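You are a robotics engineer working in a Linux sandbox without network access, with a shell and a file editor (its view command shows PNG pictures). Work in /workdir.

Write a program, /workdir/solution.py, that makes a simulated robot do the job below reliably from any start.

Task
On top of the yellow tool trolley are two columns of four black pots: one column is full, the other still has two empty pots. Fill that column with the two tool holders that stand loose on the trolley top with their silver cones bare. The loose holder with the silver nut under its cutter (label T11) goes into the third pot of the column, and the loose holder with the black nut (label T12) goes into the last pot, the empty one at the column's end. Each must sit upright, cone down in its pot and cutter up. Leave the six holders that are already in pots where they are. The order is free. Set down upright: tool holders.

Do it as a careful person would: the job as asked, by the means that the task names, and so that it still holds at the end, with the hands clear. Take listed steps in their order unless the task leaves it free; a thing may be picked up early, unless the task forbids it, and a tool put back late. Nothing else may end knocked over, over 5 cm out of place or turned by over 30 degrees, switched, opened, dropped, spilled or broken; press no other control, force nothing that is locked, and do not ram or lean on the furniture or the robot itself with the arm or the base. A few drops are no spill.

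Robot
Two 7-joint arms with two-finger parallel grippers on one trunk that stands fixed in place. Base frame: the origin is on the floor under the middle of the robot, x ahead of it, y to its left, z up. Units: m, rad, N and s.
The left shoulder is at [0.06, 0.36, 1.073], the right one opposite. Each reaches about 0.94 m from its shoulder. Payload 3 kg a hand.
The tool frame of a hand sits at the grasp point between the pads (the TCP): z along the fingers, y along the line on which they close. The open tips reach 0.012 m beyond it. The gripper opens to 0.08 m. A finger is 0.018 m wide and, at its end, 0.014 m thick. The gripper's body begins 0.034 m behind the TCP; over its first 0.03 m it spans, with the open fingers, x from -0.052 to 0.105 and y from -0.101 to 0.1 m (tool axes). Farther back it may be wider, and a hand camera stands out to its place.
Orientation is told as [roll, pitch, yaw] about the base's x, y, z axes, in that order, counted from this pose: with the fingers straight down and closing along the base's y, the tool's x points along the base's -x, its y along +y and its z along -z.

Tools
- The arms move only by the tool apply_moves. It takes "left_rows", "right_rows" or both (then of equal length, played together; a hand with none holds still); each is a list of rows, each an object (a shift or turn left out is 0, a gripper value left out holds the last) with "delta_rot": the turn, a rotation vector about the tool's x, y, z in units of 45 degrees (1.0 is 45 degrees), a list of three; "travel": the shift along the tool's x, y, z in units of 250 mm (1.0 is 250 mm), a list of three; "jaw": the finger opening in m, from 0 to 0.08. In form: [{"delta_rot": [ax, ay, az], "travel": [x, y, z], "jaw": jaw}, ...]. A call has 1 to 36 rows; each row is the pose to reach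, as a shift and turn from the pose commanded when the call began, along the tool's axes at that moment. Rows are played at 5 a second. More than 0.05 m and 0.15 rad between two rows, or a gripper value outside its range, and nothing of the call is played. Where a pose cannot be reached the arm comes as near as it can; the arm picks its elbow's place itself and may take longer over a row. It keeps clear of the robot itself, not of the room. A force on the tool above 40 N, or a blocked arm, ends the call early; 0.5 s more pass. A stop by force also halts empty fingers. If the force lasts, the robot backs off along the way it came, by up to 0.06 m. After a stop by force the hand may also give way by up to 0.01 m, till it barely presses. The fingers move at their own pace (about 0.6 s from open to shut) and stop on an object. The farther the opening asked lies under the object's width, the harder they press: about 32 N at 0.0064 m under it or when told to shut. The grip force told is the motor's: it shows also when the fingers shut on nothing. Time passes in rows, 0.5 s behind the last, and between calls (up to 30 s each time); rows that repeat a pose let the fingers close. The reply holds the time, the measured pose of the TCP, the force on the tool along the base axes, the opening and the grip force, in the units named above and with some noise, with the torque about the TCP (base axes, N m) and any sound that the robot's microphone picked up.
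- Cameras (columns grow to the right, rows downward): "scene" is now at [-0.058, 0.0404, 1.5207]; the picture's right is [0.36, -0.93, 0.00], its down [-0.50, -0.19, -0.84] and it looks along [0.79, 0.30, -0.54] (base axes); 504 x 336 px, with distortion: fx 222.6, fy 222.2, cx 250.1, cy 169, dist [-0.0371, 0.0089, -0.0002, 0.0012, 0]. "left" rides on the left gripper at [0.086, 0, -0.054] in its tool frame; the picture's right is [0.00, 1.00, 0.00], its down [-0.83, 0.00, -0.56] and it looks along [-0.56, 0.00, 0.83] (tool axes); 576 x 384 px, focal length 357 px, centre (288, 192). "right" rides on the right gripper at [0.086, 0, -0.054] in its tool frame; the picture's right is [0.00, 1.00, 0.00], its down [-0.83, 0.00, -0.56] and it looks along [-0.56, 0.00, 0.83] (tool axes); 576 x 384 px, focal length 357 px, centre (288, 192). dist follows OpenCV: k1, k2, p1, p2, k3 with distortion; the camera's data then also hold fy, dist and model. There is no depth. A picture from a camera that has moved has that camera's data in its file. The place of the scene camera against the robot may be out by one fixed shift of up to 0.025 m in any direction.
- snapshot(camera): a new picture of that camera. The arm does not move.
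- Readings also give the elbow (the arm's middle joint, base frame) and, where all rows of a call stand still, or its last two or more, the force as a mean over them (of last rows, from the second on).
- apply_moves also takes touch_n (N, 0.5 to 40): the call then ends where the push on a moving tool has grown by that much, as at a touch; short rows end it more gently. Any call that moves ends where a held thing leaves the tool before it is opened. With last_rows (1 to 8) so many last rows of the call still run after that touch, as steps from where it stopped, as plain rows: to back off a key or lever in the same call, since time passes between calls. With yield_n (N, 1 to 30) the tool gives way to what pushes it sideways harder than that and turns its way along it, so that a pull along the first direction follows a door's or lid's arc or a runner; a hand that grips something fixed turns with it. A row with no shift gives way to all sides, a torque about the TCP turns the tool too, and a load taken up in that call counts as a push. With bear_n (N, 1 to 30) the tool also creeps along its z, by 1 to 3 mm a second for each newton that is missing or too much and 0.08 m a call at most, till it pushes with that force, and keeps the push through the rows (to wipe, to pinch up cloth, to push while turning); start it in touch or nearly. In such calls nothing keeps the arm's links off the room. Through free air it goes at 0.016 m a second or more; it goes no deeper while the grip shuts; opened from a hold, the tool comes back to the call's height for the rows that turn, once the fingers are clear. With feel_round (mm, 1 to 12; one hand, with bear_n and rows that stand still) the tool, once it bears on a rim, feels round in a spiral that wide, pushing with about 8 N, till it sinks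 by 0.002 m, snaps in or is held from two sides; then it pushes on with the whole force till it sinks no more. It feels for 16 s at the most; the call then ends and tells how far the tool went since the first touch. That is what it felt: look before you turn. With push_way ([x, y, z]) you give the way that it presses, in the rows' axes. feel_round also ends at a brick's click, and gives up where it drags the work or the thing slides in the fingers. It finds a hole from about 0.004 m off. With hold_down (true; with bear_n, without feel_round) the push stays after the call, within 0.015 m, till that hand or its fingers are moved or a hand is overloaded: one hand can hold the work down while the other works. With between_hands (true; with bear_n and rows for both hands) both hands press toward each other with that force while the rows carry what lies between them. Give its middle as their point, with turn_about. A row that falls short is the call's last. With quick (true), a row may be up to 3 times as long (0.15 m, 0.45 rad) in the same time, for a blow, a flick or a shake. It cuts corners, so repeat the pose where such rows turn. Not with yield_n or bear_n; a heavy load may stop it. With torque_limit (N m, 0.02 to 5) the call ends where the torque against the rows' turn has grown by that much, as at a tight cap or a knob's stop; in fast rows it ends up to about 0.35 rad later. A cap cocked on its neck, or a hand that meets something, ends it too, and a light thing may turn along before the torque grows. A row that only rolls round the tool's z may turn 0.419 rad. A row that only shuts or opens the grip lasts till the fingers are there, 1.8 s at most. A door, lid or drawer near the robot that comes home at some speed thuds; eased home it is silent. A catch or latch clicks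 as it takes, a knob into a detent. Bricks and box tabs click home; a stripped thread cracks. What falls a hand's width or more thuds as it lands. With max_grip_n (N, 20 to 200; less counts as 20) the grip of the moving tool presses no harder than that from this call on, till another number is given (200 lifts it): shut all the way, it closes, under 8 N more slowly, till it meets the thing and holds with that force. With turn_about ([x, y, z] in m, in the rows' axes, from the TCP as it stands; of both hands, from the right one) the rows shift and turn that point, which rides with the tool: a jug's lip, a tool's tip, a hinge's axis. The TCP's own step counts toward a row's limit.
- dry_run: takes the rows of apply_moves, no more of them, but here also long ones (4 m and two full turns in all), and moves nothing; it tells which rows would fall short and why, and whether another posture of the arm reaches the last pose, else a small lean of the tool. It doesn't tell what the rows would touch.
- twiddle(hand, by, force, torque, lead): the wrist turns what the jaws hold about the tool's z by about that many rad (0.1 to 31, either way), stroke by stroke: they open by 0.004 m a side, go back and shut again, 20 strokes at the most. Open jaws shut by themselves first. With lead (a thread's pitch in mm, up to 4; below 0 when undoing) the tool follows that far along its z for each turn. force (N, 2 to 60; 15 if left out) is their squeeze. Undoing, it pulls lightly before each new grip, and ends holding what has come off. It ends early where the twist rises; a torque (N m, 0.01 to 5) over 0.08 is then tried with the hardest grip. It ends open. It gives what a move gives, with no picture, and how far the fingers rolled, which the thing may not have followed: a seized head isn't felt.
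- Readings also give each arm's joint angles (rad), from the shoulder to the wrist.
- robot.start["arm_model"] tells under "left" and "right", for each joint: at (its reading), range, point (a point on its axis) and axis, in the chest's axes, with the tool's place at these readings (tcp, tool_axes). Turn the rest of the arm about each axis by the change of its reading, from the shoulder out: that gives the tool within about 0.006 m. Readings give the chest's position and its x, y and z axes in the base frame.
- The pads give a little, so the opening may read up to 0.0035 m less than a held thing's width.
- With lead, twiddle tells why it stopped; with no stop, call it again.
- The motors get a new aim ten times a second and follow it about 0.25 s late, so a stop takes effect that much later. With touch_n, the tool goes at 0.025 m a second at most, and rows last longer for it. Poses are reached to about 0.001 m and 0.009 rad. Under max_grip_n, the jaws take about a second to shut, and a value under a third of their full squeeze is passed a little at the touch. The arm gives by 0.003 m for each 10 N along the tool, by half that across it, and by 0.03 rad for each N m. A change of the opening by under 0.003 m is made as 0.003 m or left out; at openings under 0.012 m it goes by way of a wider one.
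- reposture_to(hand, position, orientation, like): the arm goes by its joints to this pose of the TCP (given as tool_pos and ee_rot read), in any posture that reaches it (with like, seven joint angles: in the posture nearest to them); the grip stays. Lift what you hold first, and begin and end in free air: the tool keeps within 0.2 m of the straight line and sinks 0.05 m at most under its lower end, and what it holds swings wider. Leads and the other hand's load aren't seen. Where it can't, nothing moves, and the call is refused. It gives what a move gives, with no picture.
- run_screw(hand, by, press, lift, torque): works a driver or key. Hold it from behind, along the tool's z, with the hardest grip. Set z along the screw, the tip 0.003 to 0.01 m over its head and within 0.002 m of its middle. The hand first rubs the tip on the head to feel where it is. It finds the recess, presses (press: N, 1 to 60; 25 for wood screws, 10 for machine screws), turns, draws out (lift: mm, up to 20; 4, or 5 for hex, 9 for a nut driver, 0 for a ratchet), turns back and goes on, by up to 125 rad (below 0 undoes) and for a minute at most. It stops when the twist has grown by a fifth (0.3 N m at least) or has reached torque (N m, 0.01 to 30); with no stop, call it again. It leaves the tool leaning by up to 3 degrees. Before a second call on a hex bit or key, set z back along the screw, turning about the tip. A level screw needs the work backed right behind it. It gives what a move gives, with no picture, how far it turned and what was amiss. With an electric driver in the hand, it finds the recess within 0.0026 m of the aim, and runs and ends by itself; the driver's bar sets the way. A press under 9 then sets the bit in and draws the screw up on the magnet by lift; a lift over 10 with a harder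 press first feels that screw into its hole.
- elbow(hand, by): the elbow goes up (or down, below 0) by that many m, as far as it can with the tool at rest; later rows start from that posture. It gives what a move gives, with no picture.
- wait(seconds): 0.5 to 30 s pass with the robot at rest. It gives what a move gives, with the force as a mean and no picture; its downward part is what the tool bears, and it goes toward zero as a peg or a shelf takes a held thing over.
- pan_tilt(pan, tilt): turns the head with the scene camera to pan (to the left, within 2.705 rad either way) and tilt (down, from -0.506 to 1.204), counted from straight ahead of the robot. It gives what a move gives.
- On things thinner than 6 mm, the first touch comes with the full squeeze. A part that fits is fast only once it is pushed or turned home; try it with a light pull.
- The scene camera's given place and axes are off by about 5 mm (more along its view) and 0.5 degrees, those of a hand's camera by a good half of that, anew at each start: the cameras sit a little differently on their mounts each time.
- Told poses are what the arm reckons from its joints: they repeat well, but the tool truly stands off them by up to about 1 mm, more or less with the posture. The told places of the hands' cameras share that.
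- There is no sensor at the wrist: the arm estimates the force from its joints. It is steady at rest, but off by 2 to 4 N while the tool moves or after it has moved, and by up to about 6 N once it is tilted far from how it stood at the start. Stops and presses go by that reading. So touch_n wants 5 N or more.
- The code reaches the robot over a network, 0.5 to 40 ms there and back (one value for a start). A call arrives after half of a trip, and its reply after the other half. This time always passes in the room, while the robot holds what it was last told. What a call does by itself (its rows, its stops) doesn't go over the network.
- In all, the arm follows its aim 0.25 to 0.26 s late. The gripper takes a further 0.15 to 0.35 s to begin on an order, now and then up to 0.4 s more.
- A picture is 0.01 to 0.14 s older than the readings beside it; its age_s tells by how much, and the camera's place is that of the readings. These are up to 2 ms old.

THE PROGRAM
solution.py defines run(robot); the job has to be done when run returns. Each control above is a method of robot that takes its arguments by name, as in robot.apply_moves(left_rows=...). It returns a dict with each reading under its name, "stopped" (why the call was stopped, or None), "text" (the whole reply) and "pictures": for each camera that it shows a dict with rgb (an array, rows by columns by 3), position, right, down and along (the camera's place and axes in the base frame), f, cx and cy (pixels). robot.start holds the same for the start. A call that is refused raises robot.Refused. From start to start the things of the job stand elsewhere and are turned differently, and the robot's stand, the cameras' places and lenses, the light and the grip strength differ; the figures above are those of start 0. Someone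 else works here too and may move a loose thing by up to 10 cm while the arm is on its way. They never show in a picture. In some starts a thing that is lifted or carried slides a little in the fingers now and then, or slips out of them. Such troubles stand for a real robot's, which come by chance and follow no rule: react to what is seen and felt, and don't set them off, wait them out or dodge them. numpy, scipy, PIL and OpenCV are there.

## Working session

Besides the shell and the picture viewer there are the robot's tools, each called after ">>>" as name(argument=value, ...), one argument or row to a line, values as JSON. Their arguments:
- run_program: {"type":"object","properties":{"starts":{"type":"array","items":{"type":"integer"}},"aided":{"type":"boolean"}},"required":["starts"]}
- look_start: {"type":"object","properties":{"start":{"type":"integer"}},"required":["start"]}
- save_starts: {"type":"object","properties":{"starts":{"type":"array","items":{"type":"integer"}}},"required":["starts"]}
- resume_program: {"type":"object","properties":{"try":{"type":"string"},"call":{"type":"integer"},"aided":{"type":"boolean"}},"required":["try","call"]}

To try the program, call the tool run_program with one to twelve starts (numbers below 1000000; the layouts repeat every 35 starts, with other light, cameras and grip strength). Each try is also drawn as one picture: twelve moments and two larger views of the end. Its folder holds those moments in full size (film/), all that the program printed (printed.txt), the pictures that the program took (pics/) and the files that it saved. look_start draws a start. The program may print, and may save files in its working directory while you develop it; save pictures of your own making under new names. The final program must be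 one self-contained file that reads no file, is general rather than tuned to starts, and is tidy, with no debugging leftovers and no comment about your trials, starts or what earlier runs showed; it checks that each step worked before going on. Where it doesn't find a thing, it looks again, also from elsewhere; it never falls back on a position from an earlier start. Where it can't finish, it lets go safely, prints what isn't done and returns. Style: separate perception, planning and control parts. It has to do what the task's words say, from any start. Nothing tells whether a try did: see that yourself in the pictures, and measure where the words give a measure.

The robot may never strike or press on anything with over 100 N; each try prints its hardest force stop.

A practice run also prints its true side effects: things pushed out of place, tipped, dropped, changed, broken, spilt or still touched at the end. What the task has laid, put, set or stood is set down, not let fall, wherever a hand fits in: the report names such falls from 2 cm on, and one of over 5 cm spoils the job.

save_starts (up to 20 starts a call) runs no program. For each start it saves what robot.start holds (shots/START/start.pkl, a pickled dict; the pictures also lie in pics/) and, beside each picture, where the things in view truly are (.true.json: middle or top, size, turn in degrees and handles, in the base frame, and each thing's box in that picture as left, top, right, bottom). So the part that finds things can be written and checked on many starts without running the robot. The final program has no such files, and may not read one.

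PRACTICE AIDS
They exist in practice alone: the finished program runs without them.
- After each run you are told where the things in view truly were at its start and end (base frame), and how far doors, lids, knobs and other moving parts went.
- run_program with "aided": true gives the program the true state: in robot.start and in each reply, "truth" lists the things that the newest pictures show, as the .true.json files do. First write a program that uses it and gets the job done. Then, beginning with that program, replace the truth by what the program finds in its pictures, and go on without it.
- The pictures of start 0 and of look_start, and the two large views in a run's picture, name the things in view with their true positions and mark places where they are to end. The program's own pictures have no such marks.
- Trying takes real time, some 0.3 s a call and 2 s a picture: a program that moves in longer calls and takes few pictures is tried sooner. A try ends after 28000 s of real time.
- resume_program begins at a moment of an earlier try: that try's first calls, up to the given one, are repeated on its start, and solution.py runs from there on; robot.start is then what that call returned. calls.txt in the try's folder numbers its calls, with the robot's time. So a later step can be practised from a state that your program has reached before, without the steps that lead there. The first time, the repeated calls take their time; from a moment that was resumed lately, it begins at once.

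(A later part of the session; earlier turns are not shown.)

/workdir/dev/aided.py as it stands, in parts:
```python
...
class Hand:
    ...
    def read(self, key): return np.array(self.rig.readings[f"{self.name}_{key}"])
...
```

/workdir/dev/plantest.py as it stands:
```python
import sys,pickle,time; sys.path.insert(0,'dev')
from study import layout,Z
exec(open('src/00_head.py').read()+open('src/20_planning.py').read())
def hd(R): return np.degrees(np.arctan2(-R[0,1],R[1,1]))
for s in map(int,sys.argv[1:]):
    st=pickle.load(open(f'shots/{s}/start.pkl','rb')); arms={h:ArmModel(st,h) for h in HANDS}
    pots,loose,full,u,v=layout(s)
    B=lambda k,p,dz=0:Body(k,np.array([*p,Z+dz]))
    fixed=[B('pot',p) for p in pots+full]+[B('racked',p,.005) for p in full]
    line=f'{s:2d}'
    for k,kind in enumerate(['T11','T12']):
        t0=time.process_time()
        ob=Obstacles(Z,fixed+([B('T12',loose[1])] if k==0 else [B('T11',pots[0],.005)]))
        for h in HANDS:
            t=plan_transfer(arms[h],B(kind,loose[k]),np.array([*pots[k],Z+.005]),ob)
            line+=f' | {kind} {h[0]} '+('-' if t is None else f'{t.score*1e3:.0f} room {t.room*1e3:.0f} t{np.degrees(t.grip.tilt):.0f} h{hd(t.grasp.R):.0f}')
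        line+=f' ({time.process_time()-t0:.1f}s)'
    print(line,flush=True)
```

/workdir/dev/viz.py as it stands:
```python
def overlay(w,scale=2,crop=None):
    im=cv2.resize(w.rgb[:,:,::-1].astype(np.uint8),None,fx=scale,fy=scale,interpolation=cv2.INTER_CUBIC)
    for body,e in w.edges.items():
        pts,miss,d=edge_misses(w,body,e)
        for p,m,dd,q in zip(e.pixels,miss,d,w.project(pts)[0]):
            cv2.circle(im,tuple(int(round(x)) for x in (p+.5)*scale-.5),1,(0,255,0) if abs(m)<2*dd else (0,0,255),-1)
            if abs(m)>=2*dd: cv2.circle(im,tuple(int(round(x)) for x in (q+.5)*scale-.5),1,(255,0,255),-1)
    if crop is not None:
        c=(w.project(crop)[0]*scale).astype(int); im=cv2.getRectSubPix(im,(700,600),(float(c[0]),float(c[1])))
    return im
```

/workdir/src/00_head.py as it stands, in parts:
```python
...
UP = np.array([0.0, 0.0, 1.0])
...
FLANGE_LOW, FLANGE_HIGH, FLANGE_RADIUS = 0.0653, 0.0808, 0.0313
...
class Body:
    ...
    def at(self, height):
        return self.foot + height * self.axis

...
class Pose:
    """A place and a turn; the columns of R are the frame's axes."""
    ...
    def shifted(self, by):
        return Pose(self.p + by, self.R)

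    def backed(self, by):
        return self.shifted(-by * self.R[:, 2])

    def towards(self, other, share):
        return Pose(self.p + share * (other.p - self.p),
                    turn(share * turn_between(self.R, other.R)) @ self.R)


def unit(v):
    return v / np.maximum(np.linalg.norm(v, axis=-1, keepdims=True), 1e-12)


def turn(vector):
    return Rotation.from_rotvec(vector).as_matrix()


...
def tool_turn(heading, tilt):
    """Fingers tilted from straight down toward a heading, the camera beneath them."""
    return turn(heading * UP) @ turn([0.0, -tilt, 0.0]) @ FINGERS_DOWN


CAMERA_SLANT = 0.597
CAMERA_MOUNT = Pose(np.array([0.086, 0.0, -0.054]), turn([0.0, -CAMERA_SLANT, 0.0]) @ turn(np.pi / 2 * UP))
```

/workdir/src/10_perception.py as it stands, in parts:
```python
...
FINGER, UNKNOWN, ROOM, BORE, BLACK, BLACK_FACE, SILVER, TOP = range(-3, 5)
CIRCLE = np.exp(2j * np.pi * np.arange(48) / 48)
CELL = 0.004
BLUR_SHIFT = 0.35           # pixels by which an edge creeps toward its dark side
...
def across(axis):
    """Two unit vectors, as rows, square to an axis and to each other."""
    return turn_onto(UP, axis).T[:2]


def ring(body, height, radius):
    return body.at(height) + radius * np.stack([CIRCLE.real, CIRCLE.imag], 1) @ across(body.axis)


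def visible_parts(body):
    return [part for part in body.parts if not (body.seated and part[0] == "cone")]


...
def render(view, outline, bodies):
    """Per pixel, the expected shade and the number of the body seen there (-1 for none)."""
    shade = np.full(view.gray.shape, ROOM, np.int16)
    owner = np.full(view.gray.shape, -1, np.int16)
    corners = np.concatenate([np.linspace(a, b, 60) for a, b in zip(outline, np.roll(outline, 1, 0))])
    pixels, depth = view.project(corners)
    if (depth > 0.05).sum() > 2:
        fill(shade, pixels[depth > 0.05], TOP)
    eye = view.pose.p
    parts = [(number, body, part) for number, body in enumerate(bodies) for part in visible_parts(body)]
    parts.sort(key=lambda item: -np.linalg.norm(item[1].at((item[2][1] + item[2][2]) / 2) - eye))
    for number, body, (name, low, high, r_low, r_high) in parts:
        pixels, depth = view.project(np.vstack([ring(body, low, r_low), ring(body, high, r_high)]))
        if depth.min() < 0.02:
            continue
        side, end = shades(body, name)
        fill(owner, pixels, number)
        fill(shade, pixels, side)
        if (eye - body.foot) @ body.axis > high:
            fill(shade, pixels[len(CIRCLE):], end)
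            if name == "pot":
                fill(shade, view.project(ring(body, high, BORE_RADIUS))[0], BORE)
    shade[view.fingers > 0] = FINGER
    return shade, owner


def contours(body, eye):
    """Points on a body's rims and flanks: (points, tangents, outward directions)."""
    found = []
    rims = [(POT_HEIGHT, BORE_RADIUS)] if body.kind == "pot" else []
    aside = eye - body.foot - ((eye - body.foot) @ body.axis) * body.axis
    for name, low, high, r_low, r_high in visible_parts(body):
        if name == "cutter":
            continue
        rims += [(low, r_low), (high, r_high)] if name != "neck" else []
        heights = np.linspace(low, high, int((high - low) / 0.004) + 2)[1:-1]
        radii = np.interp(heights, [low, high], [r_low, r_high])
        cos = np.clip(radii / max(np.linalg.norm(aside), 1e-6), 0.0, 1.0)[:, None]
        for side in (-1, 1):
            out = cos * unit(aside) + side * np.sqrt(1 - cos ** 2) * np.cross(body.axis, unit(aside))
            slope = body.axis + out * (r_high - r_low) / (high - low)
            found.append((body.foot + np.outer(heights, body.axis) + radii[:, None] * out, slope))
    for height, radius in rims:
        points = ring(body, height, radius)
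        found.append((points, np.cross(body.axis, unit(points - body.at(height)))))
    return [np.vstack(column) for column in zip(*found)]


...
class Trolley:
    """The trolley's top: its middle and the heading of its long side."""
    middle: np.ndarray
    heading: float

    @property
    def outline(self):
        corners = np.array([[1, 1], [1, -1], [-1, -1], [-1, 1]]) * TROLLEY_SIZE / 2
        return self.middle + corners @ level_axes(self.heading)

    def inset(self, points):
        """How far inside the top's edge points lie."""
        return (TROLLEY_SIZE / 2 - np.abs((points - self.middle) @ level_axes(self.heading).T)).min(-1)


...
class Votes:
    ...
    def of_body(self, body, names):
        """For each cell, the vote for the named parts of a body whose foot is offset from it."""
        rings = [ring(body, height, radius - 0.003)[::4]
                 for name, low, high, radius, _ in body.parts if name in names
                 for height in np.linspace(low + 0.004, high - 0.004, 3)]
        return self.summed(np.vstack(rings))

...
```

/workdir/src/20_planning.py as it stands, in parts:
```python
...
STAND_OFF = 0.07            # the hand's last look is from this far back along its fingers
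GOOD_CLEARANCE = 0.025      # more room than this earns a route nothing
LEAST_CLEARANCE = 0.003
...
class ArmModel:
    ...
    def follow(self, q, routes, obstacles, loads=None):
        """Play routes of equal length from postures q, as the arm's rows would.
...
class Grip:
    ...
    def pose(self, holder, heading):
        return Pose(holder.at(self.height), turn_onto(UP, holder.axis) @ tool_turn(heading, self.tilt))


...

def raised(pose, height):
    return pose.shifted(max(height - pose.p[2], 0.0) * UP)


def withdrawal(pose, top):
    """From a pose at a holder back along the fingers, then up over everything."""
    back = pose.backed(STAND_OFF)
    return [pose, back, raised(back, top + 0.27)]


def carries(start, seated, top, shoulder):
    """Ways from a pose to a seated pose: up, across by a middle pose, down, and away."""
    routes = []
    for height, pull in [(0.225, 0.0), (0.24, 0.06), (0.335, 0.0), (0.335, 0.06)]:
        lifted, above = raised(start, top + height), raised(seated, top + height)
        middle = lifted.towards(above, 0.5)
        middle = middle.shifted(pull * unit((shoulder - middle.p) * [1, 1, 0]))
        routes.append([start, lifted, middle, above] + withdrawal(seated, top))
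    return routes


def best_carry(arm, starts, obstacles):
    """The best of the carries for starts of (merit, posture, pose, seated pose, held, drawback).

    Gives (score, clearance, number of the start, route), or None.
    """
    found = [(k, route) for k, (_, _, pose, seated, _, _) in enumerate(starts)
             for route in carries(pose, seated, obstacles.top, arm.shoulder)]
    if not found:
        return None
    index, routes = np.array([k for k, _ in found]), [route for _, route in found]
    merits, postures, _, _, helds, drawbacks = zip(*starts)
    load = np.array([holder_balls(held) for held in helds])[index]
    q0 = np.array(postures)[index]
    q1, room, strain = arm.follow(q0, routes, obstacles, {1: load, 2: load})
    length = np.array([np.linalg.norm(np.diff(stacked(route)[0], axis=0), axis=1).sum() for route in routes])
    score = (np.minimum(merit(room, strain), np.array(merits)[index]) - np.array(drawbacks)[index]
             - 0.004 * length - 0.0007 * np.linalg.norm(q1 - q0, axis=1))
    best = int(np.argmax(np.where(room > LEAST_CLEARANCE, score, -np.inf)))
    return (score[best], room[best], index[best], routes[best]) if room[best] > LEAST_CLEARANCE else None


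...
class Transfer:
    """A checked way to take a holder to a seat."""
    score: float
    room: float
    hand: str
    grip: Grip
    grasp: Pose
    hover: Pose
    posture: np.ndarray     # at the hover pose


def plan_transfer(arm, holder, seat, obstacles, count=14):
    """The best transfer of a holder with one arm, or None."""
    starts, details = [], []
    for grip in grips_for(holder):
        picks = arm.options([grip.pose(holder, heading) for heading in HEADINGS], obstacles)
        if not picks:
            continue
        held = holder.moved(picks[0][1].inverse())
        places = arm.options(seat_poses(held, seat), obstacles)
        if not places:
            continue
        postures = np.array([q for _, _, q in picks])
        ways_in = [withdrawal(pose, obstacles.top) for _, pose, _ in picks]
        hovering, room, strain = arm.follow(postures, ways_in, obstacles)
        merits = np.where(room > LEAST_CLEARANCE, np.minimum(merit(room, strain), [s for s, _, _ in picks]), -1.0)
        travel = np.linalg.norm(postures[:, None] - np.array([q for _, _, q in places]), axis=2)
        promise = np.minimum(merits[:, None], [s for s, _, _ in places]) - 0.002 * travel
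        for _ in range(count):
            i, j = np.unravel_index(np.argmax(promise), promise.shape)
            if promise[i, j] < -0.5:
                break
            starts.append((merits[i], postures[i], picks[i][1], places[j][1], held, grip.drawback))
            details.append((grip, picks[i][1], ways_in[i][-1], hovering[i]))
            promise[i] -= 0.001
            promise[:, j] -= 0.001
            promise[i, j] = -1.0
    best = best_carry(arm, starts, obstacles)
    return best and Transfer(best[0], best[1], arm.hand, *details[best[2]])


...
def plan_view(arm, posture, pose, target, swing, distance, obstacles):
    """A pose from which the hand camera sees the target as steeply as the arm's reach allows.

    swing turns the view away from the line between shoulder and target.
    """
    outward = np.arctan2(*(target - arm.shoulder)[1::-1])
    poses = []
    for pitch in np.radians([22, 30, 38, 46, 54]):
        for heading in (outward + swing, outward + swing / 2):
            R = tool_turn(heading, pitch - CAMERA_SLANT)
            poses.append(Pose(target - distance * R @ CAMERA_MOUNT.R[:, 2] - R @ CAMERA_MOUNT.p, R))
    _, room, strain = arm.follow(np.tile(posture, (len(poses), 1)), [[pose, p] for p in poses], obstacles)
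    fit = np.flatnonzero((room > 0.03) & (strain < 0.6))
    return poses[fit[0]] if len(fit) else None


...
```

View /workdir/dev/m.png

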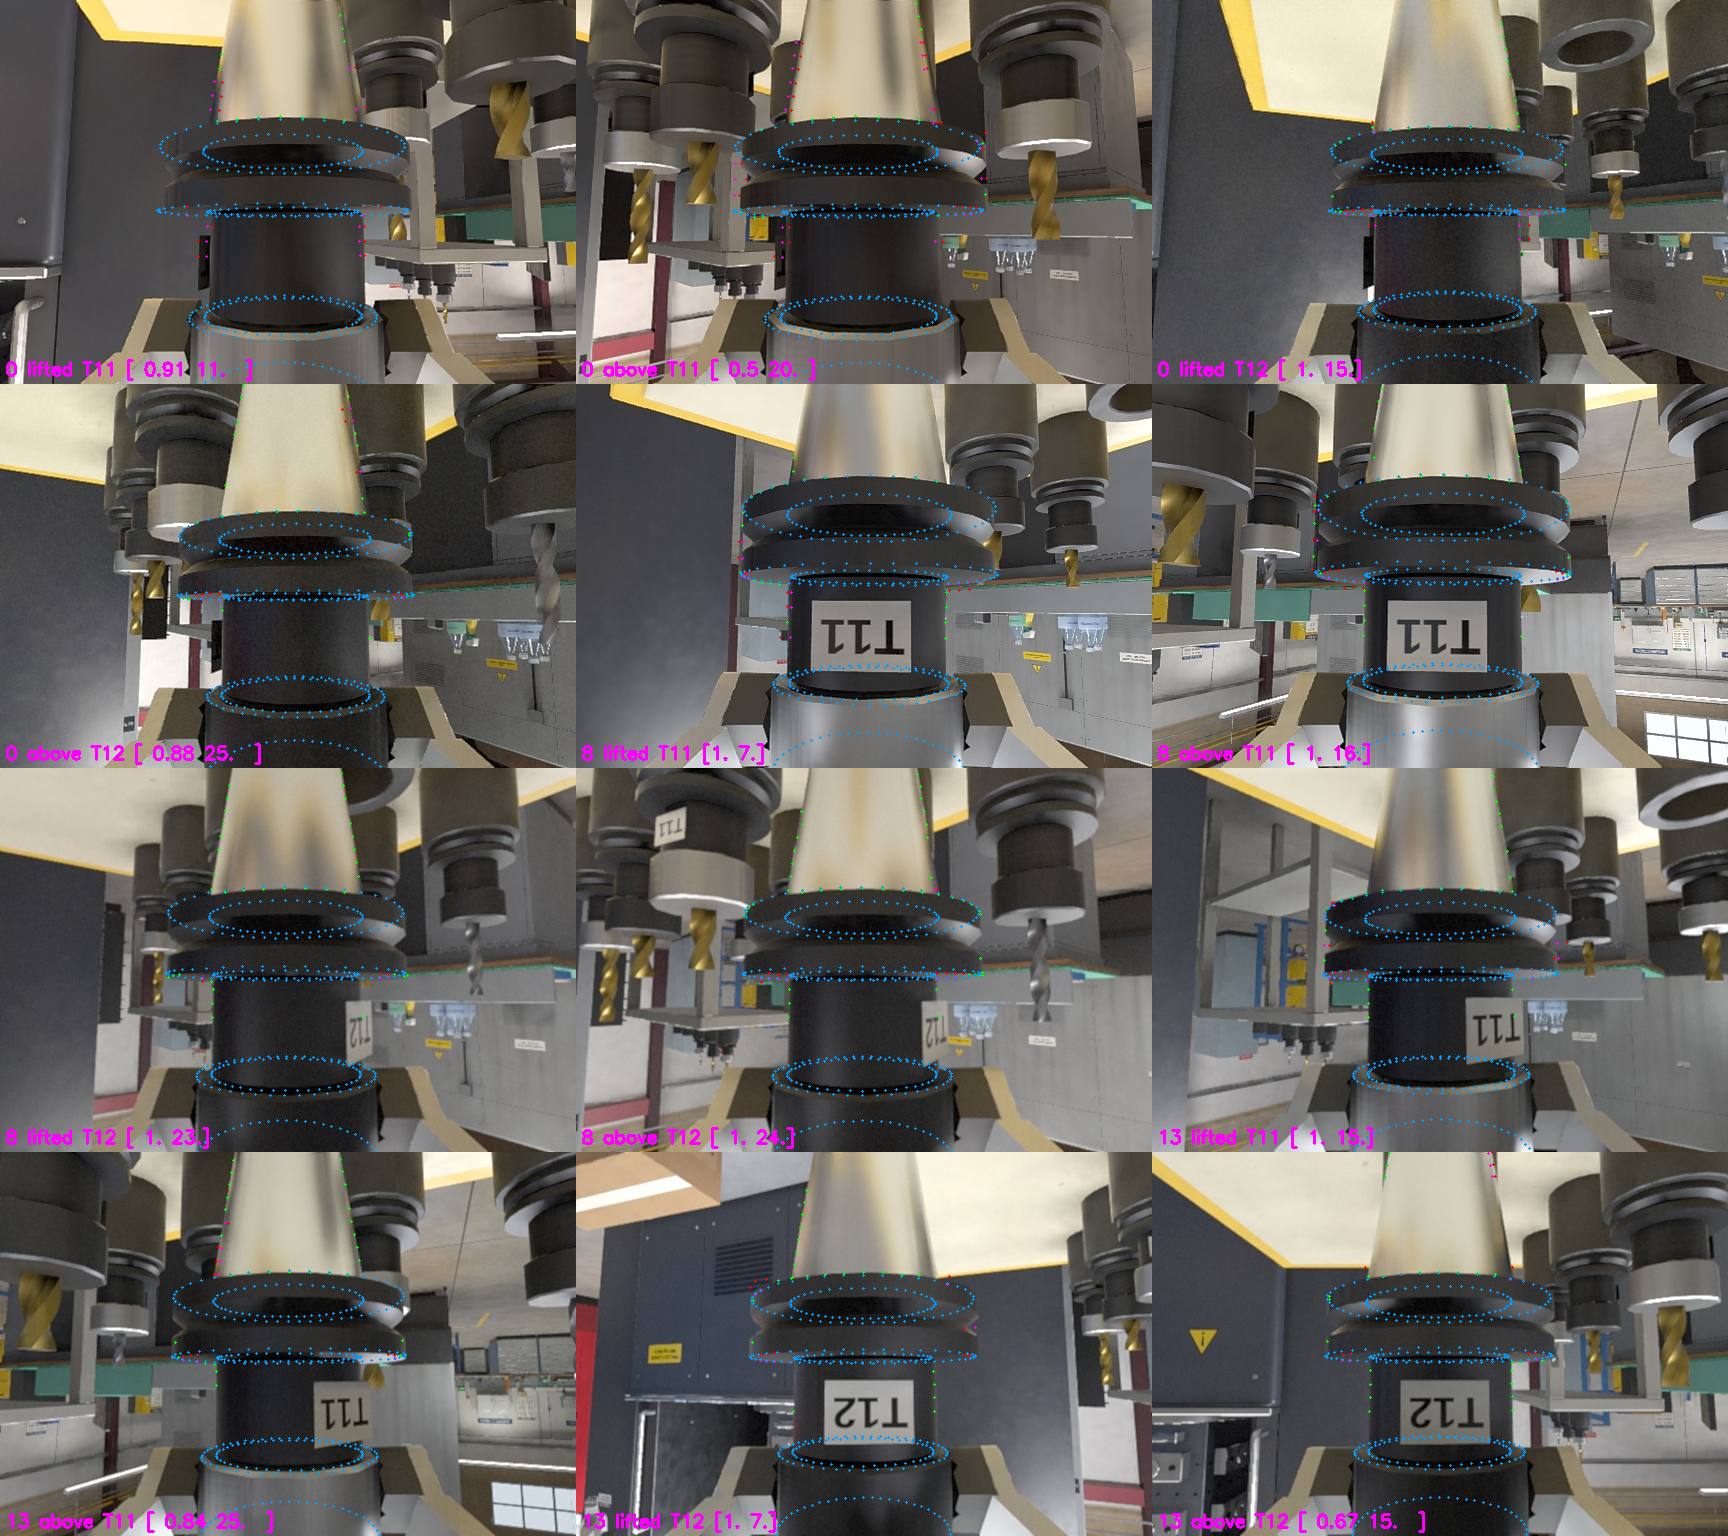

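```bash
cd /workdir && export OMP_NUM_THREADS=1 && python3 - <<'E'
p='src/10_perception.py'; s=open(p).read()
s=s.replace("CIRCLE = np.exp(2j * np.pi * np.arange(48) / 48)\n","")
s=s.replace('''def ring(body, height, radius):
    return body.at(height) + radius * np.stack([CIRCLE.real, CIRCLE.imag], 1) @ across(body.axis)''','''def ring(body, height, radius, count=48):
    angles = np.linspace(0.0, 2 * np.pi, count, endpoint=False)
    return body.at(height) + radius * np.stack([np.cos(angles), np.sin(angles)], 1) @ across(body.axis)''')
s=s.replace("pixels[len(CIRCLE):]","pixels[len(pixels) // 2:]")
s=s.replace("ring(body, height, radius - 0.003)[::4]","ring(body, height, radius - 0.003, 12)")
s=s.replace('''    for name, low, high, r_low, r_high in visible_parts(body):
        if name == "cutter":
            continue
        rims''','''    spacing = np.clip(0.015 * np.linalg.norm(eye - body.at(FLANGE_LOW)), 0.001, 0.004)
    for name, low, high, r_low, r_high in visible_parts(body):
        if name == "cutter":
            continue
        rims''')
s=s.replace("int((high - low) / 0.004) + 2","int((high - low) / spacing) + 2")
s=s.replace('''        points = ring(body, height, radius)
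        found.append((points, np.cross(body.axis, unit(points - body.at(height)))))''','''        points = ring(body, height, radius, int(0.19 / spacing))
        found.append((points, np.cross(body.axis, unit(points - body.at(height)))))''')
s=s.replace('''"""Points on a body's rims and flanks: (points, tangents, outward directions)."""''','''"""Points on a body's rims and flanks as an eye sees them, and the tangents there."""''')
open(p,'w').write(s)
E
python3 dev/pt4.py 0 1 2 4 6 8 13 16 | grep -v seated
```

```text
0 gripped T11   0.2,  0.4 |  0.2,  0.5 |  0.2,  0.4 | -0.4,  0.5 | -0.5,  0.3 |  0.5,  0.5 | -0.6,  0.3 |  0.8,  0.6
0 gripped T11   0.3,  0.4 |  0.2,  0.5 |  0.3,  0.4 | -1.6,  0.7 | -0.3,  0.3 |  0.6,  0.5 | -0.6,  0.2 |  1.0,  0.6
0 lifted  T11 -10.9,-32.8 | -3.3, -1.8 |  5.1,  8.9 | -4.0, 16.6 |  1.3, -0.0 |-25.8,-33.2 | -3.4, -1.8 |  7.8,  2.2
0 above T T11   1.8, -0.8 |  0.8, -1.5 |  2.8,  0.0 |  0.1,  5.2 |  2.7, -0.0 |  2.7, -0.2 | -0.8,  5.1 |  3.4,  0.5
0 after T11 True (0.8431372549019608, 51)
0 gripped T12  -2.6, -0.9 | -2.2, -0.8 | -2.3, -0.9 | -1.7, -0.5 | -2.7, -0.9 | -2.5, -0.7 | -3.0, -0.6 |  4.4,  1.4
0 lifted  T12  -1.8, -0.9 | -1.9, -0.8 | -1.8, -0.8 | -5.0, 16.7 | -2.2, -0.7 | -1.6, -0.9 | -3.2, -0.9 | -0.4, -0.3
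0 above T T12  -0.8, -0.9 | -0.9, -1.0 | -0.3, -0.6 | -0.9, -0.9 |  0.4, -0.2 | -0.8, -1.2 |  0.1, -0.5 |  4.6,  4.1
0 after T12 False (0.5, 10)
1 gripped T11  -3.0, -0.2 | -2.7,  0.5 | -2.9,  0.2 | -2.5,  0.7 | -3.6, -0.6 | -2.4,  0.7 | -4.2, -1.1 | -1.8,  1.3
1 lifted  T11   0.3,  0.1 |  1.7,  0.7 |  1.2,  0.5 |  1.1,  0.8 | -6.0, -2.4 |  0.8,  0.4 | -0.0,  0.4 |  2.1,  0.8
1 above T T11  -2.4, -0.9 | -0.5,  1.1 | -0.9,  0.4 | -0.3,  1.9 | -2.6, -0.9 | -2.3, -1.0 | -0.2,  2.2 | -0.1,  1.5
1 after T11 True (0.8095238095238095, 42)
1 gripped T12  -1.9,  0.2 |  0.5,  2.5 | -1.1,  0.6 |  3.9,  4.4 | -1.9,  0.1 | -0.7,  0.4 |  3.9,  4.8 |  4.4,  4.2
1 gripped T12  -2.5, -0.3 | -0.9,  2.2 | -1.6,  2.2 | -1.3,  2.2 | -2.6, -0.3 |  0.1,  0.8 | -1.9,  1.8 |  2.1,  2.3
1 gripped T12  -2.1, -0.5 |  1.1,  0.9 |  1.5,  1.2 | 11.6, 19.7 |  1.0,  1.2 | -1.4, -0.2 |  0.9,  1.2 |  0.5,  0.5
1 lifted  T12 -10.1, -0.4 | -8.3,  0.2 | -4.0, -0.9 | -5.8, 17.1 |-12.0, -0.5 | -4.4, -0.9 |-10.8,  0.1 | -3.6, -0.8
2 gripped T11   1.9,  0.1 |  1.9,  0.1 |  1.8,  0.1 |  1.9,  0.1 |  1.9,  0.1 |  2.0,  0.1 |  1.7,  0.1 |  2.0,  0.1
2 close T11 NOT CONFIRMED (0.49056603773584906, 53) False
2 gripped T11   2.5,  0.1 |  2.5,  0.1 |  2.5,  0.1 |  3.1,  0.3 |  0.3,  0.5 |  2.7,  0.1 | -0.1,  0.5 | 12.3,  4.2
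2 close T11 NOT CONFIRMED (0.21568627450980393, 51) False
2 gripped T11   3.0,  0.2 |  3.0,  0.2 |  0.9,  0.5 |  2.9,  0.2 |  2.3,  0.3 |  3.1,  0.2 |  0.6,  0.5 | 10.2,  3.0
2 lifted  T11   4.3, -0.2 |  4.3, -0.1 |  5.2,  0.8 |  4.2, -0.1 |  4.2, -0.2 |  4.3, -0.2 | -9.3,  2.4 |  4.4, -0.1
2 above T T11   0.1, -1.3 |  0.2, -1.3 |  0.4, -1.1 |  0.1, -1.3 | -0.1, -1.3 |  0.6, -1.1 | -0.4, -1.5 |  0.8, -0.9
2 after T11 True (0.8688524590163934, 61)
2 gripped T12  -2.6, -0.8 | -2.8, -1.0 | -2.3, -0.8 |  2.4,  1.4 | -3.4, -1.2 | -1.8, -0.7 | -3.6, -1.1 | -1.3, -0.6
2 lifted  T12   0.3, -0.1 |  0.9,  0.7 |  0.9,  0.5 |  0.8,  0.8 |  0.7,  0.3 |  1.0,  0.4 |  0.7,  0.4 |  1.0,  0.7
2 above T T12  -0.6,  0.8 | -0.7,  1.0 | -4.6,  4.7 | -0.7,  1.0 | -0.8,  0.8 | -0.5,  0.7 | -1.0,  0.8 | -0.4,  0.9
2 after T12 False (0.0, 0)
4 gripped T11   1.7,  0.4 |  1.5,  0.4 |  2.1,  0.5 |  1.7,  0.4 |  1.4,  0.4 |  1.7,  0.4 | -0.5, -0.3 |  5.1,  1.5
4 lifted  T11   2.2,  0.2 |  3.2,  0.6 |  1.8,  0.2 |  2.2,  0.2 | -1.9, -0.8 |  2.3,  0.2 |  1.4,  0.1 | 11.2,  0.8
4 above T T11   1.3,  0.4 |  1.6,  0.6 |  1.7,  0.7 |  1.4,  0.6 |  1.1,  0.3 |  1.8,  0.5 | -0.2,  0.9 |  2.0,  0.7
4 after T11 True (1.0, 50)
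4 gripped T12  -4.3, -1.3 |  4.5,  5.8 | -0.6,  1.6 | -4.4, -1.4 | -4.7, -1.3 | -3.8, -1.2 | -5.4, -1.7 | -3.8, -1.3
4 lifted  T12  -1.5, -0.0 | -2.8, -0.7 | -4.5,  8.4 |-12.7, 17.0 | -4.2, -1.7 | -3.5, -1.5 | -6.3,  3.0 | -1.0,  0.1
4 above T T12  -4.5, -1.3 | -1.0,  1.5 | -1.0,  1.3 | -0.9,  1.7 | -1.0,  1.2 | -1.6,  0.3 | -1.3,  1.5 | -2.8, -0.9
4 after T12 True (0.9090909090909091, 11)
6 gripped T11  -0.9, -0.5 | -0.1, -0.3 | -0.4, -0.4 | -0.0, -0.3 | -2.3, -0.8 |  1.2, -0.0 | -3.6, -0.8 |  2.5,  0.4
6 lifted  T11  -1.8, -0.6 | -1.8, -0.3 | -1.7, -0.4 | -1.8, -0.6 | -2.2, -0.3 | -1.4, -0.4 | -2.2, -0.6 | -0.1, -0.1
6 above T T11  -1.7, -0.7 | -1.1, -0.6 | -1.0, -0.7 | -1.2, -0.6 | -1.6, -0.6 | -1.3, -0.8 | -1.7,  0.1 |  0.8, -0.0
6 after T11 True (0.6981132075471698, 53)
6 gripped T12  -4.1, -1.2 |  3.3,  3.7 | -2.6,  5.5 |  3.2,  3.7 | -4.2, -1.2 | -3.8, -1.2 | -4.3, -1.3 |  4.3,  9.8
6 lifted  T12  -4.3, -1.6 | 10.2,  4.8 |  4.0,  7.0 | -4.4, -1.5 | -4.4, -1.5 | -3.4, -1.7 | -3.4, -0.7 |  5.0,  7.1
6 above T T12  -3.3, -0.8 | -2.1,  0.4 | -5.5,  5.7 | -1.9,  0.7 | -2.6,  0.0 | -2.8, -0.5 | -2.0,  1.3 | -1.8,  0.5
6 after T12 False (0.0, 0)
8 gripped T11   0.6,  0.2 |  0.7,  0.2 |  0.7,  0.2 |  0.5,  0.3 |  0.5,  0.1 |  1.2,  0.1 |  0.2,  0.2 |  1.2,  0.2
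8 lifted  T11  -7.6, -1.6 | -8.6, -1.8 |  1.0,  0.6 |  1.1,  0.9 | -4.5, -1.1 |  1.3,  0.5 | -3.8, -0.1 |  1.3,  0.8
8 above T T11  -5.1, -1.3 | -0.8,  2.0 | -2.9, -0.2 | -0.7,  2.1 | -1.1,  1.6 | -4.3, -1.0 | -1.1,  1.5 | -0.6,  2.0
8 after T11 True (1.0, 44)
8 gripped T12  -1.9,  2.7 | -1.8,  2.9 | -2.6,  2.3 | -1.8,  2.9 | -2.3,  2.7 | -1.3,  2.7 | -2.5,  2.7 | -0.9,  3.0
8 lifted  T12  -2.7, -0.1 | -2.3,  0.3 | -2.6, -0.1 | -2.7, -0.2 | -2.5,  0.1 | -2.5, -0.1 | -2.9, -0.2 | -2.0,  0.4
8 above T T12  -3.0, -0.7 | -2.9, -0.6 | -3.0, -0.6 |-12.3, 16.5 | -3.1, -0.7 | -2.9, -0.7 | -3.1, -0.7 | -1.9, -0.1
8 after T12 False (1.0, 8)
13 gripped T11  -3.8, -1.2 | -1.7, -0.5 | -3.2, -1.2 |  2.2,  1.3 | -2.7, -0.8 | -2.6, -1.1 | -2.8, -0.6 |  2.7,  0.9
13 lifted  T11  -3.2, -1.8 |  0.1, -0.1 | -3.1, -1.7 | -3.6, 15.3 | -2.2, -1.3 | -3.1, -1.8 | -2.9, -1.7 |  2.4,  1.1
13 above T T11  -2.7, -0.8 | -2.3, -0.6 | -1.5,  0.5 | -2.0, -0.2 | -1.7,  0.5 | -2.4, -0.9 | -1.9,  0.8 | -1.3,  1.5
13 after T11 True (0.75, 44)
13 gripped T12  -3.6, -1.1 | -3.3, -1.0 | -3.5, -1.1 | -7.8, 16.6 | -4.0, -1.2 | -3.3, -1.1 | -4.1, -1.1 | -2.7, -1.0
13 lifted  T12  -5.6, -1.5 | -5.4, -1.3 | -5.8, -1.3 | -4.7, 16.7 | -6.0, -1.6 | -5.3, -1.4 | -7.5, -1.4 | -4.2, -1.3
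13 above T T12  -3.0, -0.7 | -1.4,  0.5 | -3.1, -0.8 | -1.4,  0.3 | -5.8, -1.1 | -2.2, -0.4 | -4.7, -0.6 | -1.1,  0.5
13 after T12 True (1.0, 35)
16 gripped T11  -1.4, -0.6 | -1.6, -0.5 | -1.5, -0.6 |  0.3, 16.8 | -2.0, -0.6 | -1.4, -0.6 | -1.7, -0.6 | -1.1, -0.6
```

```bash
cd /workdir && export OMP_NUM_THREADS=1
python3 - <<'E'
p='src/20_planning.py'; s=open(p).read()
old=s[s.index("def raised("):s.index("def best_carry(")]
new='''def raised(pose, height):
    return pose.shifted(max(height - pose.p[2], 0.0) * UP)


def aimed(R, target, distance):
    """The tool pose with this turn whose camera looks at a target from a distance."""
    return Pose(target - distance * R @ CAMERA_MOUNT.R[:, 2] - R @ CAMERA_MOUNT.p, R)


def perch(pose, top, shoulder):
    """A pose from which the arm may swing freely: higher, and nearer to the shoulder."""
    inward = (shoulder - pose.p) * [1, 1, 0]
    return raised(pose, top + PERCH_HEIGHT).shifted(np.clip(np.linalg.norm(inward) - 0.45, 0.0, 0.12) * unit(inward))


def approach(grasp, holder, top, shoulder):
    """The poses on the way to a grasp: perch, lookout (just over everything) and stand-off."""
    tilt = np.arccos(-grasp.R[2, 2])
    R = turn(max(tilt - LOOKOUT_TILT, 0.0) * unit(np.cross(grasp.R[:, 2], -UP))) @ grasp.R
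    target = holder.at(FLANGE_HIGH)
    low, high = aimed(R, target, 0.0), aimed(R, target, 1.0)
    lookout = low.towards(high, (top + LOOKOUT_HEIGHT - low.p[2]) / (high.p[2] - low.p[2]))
    return [perch(lookout, top, shoulder), lookout, grasp.backed(STAND_OFF), grasp]


def withdrawal(pose, top):
    """From a pose at a holder back along the fingers, then up over everything."""
    back = pose.backed(STAND_OFF)
    return [pose, back, raised(back, top + 0.26)]


def carries(start, seated, top, shoulder):
    """Ways from a pose to a seated pose: up, across by a middle pose, down, and away."""
    routes = []
    for height, pull in [(0.225, 0.0), (0.24, 0.06), (0.335, 0.0), (0.335, 0.06)]:
        lifted, above = raised(start, top + height), raised(seated, top + height)
        middle = lifted.towards(above, 0.5)
        middle = middle.shifted(pull * unit((shoulder - middle.p) * [1, 1, 0]))
        routes.append([start, lifted, middle, above] + withdrawal(seated, top))
    return routes


'''
s=s.replace(old,new)
s=s.replace('''GOOD_CLEARANCE =''','''LOOKOUT_HEIGHT, LOOKOUT_TILT, PERCH_HEIGHT = 0.215, np.radians(25), 0.34
GOOD_CLEARANCE =''')
s=s.replace('''    grasp: Pose
    hover: Pose
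    posture: np.ndarray     # at the hover pose''','''    heading: float
    posture: np.ndarray     # at the perch''')
s=s.replace("    room: float\n    hand: str\n","    room: float\n    hand: str\n")
s=s.replace('''        ways_in = [withdrawal(pose, obstacles.top) for _, pose, _ in picks]
        hovering, room, strain = arm.follow(postures, ways_in, obstacles)''','''        ways_out = [approach(pose, holder, obstacles.top, arm.shoulder)[::-1] for _, pose, _ in picks]
        perched, room, strain = arm.follow(postures, ways_out, obstacles)''')
s=s.replace("details.append((grip, picks[i][1], ways_in[i][-1], hovering[i]))","details.append((picks[i][1], perched[i]))")
s=s.replace('''    grip: Grip
    heading: float
''','''    grasp: Pose
''')
s=s.replace('''            R = tool_turn(heading, pitch - CAMERA_SLANT)
            poses.append(Pose(target - distance * R @ CAMERA_MOUNT.R[:, 2] - R @ CAMERA_MOUNT.p, R))''','''            poses.append(aimed(tool_turn(heading, pitch - CAMERA_SLANT), target, distance))''')
open(p,'w').write(s)
s=open('dev/plantest.py').read()
s=s.replace("t{np.degrees(t.grip.tilt):.0f}","t{np.degrees(np.arccos(-t.grasp.R[2,2])):.0f}")
open('dev/plantest.py','w').write(s)
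E
(python3 dev/plantest.py $(seq 0 12) > /tmp/a.txt & python3 dev/plantest.py $(seq 13 24) > /tmp/b.txt; wait; cat /tmp/a.txt /tmp/b.txt)
```

```text
 0 | T11 l 22 room 27 t50 h45 | T11 r - (1.6s) | T12 l 22 room 30 t50 h53 | T12 r 23 room 30 t50 h68 (1.6s)
 1 | T11 l - | T11 r 23 room 31 t50 h68 (2.0s) | T12 l 23 room 30 t50 h-15 | T12 r 23 room 30 t50 h75 (1.6s)
 2 | T11 l 16 room 39 t35 h75 | T11 r - (1.9s) | T12 l 23 room 31 t50 h75 | T12 r 23 room 30 t50 h112 (1.5s)
 3 | T11 l 20 room 27 t43 h75 | T11 r - (2.0s) | T12 l 22 room 30 t50 h68 | T12 r 22 room 31 t50 h75 (1.6s)
 4 | T11 l 12 room 19 t43 h7 | T11 r - (1.0s) | T12 l 23 room 30 t50 h68 | T12 r 23 room 30 t50 h90 (1.4s)
 5 | T11 l 23 room 30 t50 h60 | T11 r - (1.9s) | T12 l 22 room 30 t50 h45 | T12 r 22 room 30 t50 h68 (1.7s)
 6 | T11 l 21 room 28 t43 h90 | T11 r - (1.9s) | T12 l 23 room 30 t50 h82 | T12 r 23 room 30 t50 h128 (1.4s)
 7 | T11 l - | T11 r 23 room 30 t50 h60 (2.1s) | T12 l 23 room 30 t50 h7 | T12 r 22 room 30 t50 h82 (1.7s)
 8 | T11 l - | T11 r 19 room 26 t50 h38 (1.6s) | T12 l 23 room 30 t50 h38 | T12 r 23 room 30 t50 h82 (1.6s)
 9 | T11 l 15 room 22 t43 h30 | T11 r - (1.4s) | T12 l 23 room 30 t50 h60 | T12 r 23 room 31 t50 h90 (1.5s)
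10 | T11 l 17 room 27 t43 h68 | T11 r - (2.3s) | T12 l 23 room 30 t50 h75 | T12 r 23 room 30 t50 h98 (1.5s)
11 | T11 l 22 room 31 t50 h53 | T11 r - (2.0s) | T12 l 22 room 31 t50 h60 | T12 r 22 room 31 t50 h98 (1.7s)
12 | T11 l 17 room 23 t43 h-7 | T11 r - (1.8s) | T12 l 23 room 31 t50 h68 | T12 r 23 room 30 t50 h82 (1.6s)
13 | T11 l 22 room 30 t50 h7 | T11 r - (2.1s) | T12 l 22 room 30 t50 h-53 | T12 r - (1.1s)
14 | T11 l 19 room 26 t43 h-15 | T11 r - (2.0s) | T12 l 23 room 31 t50 h60 | T12 r 23 room 30 t50 h98 (1.6s)
15 | T11 l 20 room 27 t43 h15 | T11 r - (2.4s) | T12 l 22 room 30 t50 h60 | T12 r 22 room 30 t50 h75 (1.7s)
16 | T11 l 1 room 4 t50 h22 | T11 r - (0.7s) | T12 l 23 room 30 t50 h53 | T12 r 23 room 31 t50 h105 (1.4s)
17 | T11 l 22 room 29 t50 h22 | T11 r - (1.9s) | T12 l 22 room 31 t50 h53 | T12 r 22 room 30 t50 h60 (1.6s)
18 | T11 l 21 room 34 t50 h-0 | T11 r - (2.0s) | T12 l 22 room 31 t50 h53 | T12 r 22 room 31 t50 h82 (1.6s)
19 | T11 l 21 room 30 t50 h82 | T11 r - (2.0s) | T12 l 23 room 30 t50 h68 | T12 r 23 room 30 t50 h75 (1.5s)
20 | T11 l 22 room 30 t50 h30 | T11 r - (2.5s) | T12 l 23 room 30 t50 h-60 | T12 r - (1.0s)
21 | T11 l 20 room 25 t43 h68 | T11 r - (2.3s) | T12 l 23 room 31 t50 h68 | T12 r 23 room 31 t50 h75 (1.7s)
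22 | T11 l - | T11 r 22 room 27 t50 h38 (1.6s) | T12 l 23 room 30 t50 h30 | T12 r 23 room 30 t50 h68 (1.7s)
23 | T11 l 21 room 27 t43 h82 | T11 r - (1.9s) | T12 l 23 room 30 t50 h75 | T12 r 23 room 30 t50 h98 (1.6s)
24 | T11 l 21 room 30 t50 h60 | T11 r - (2.2s) | T12 l 23 room 31 t50 h82 | T12 r 23 room 30 t50 h105 (1.5s)
```

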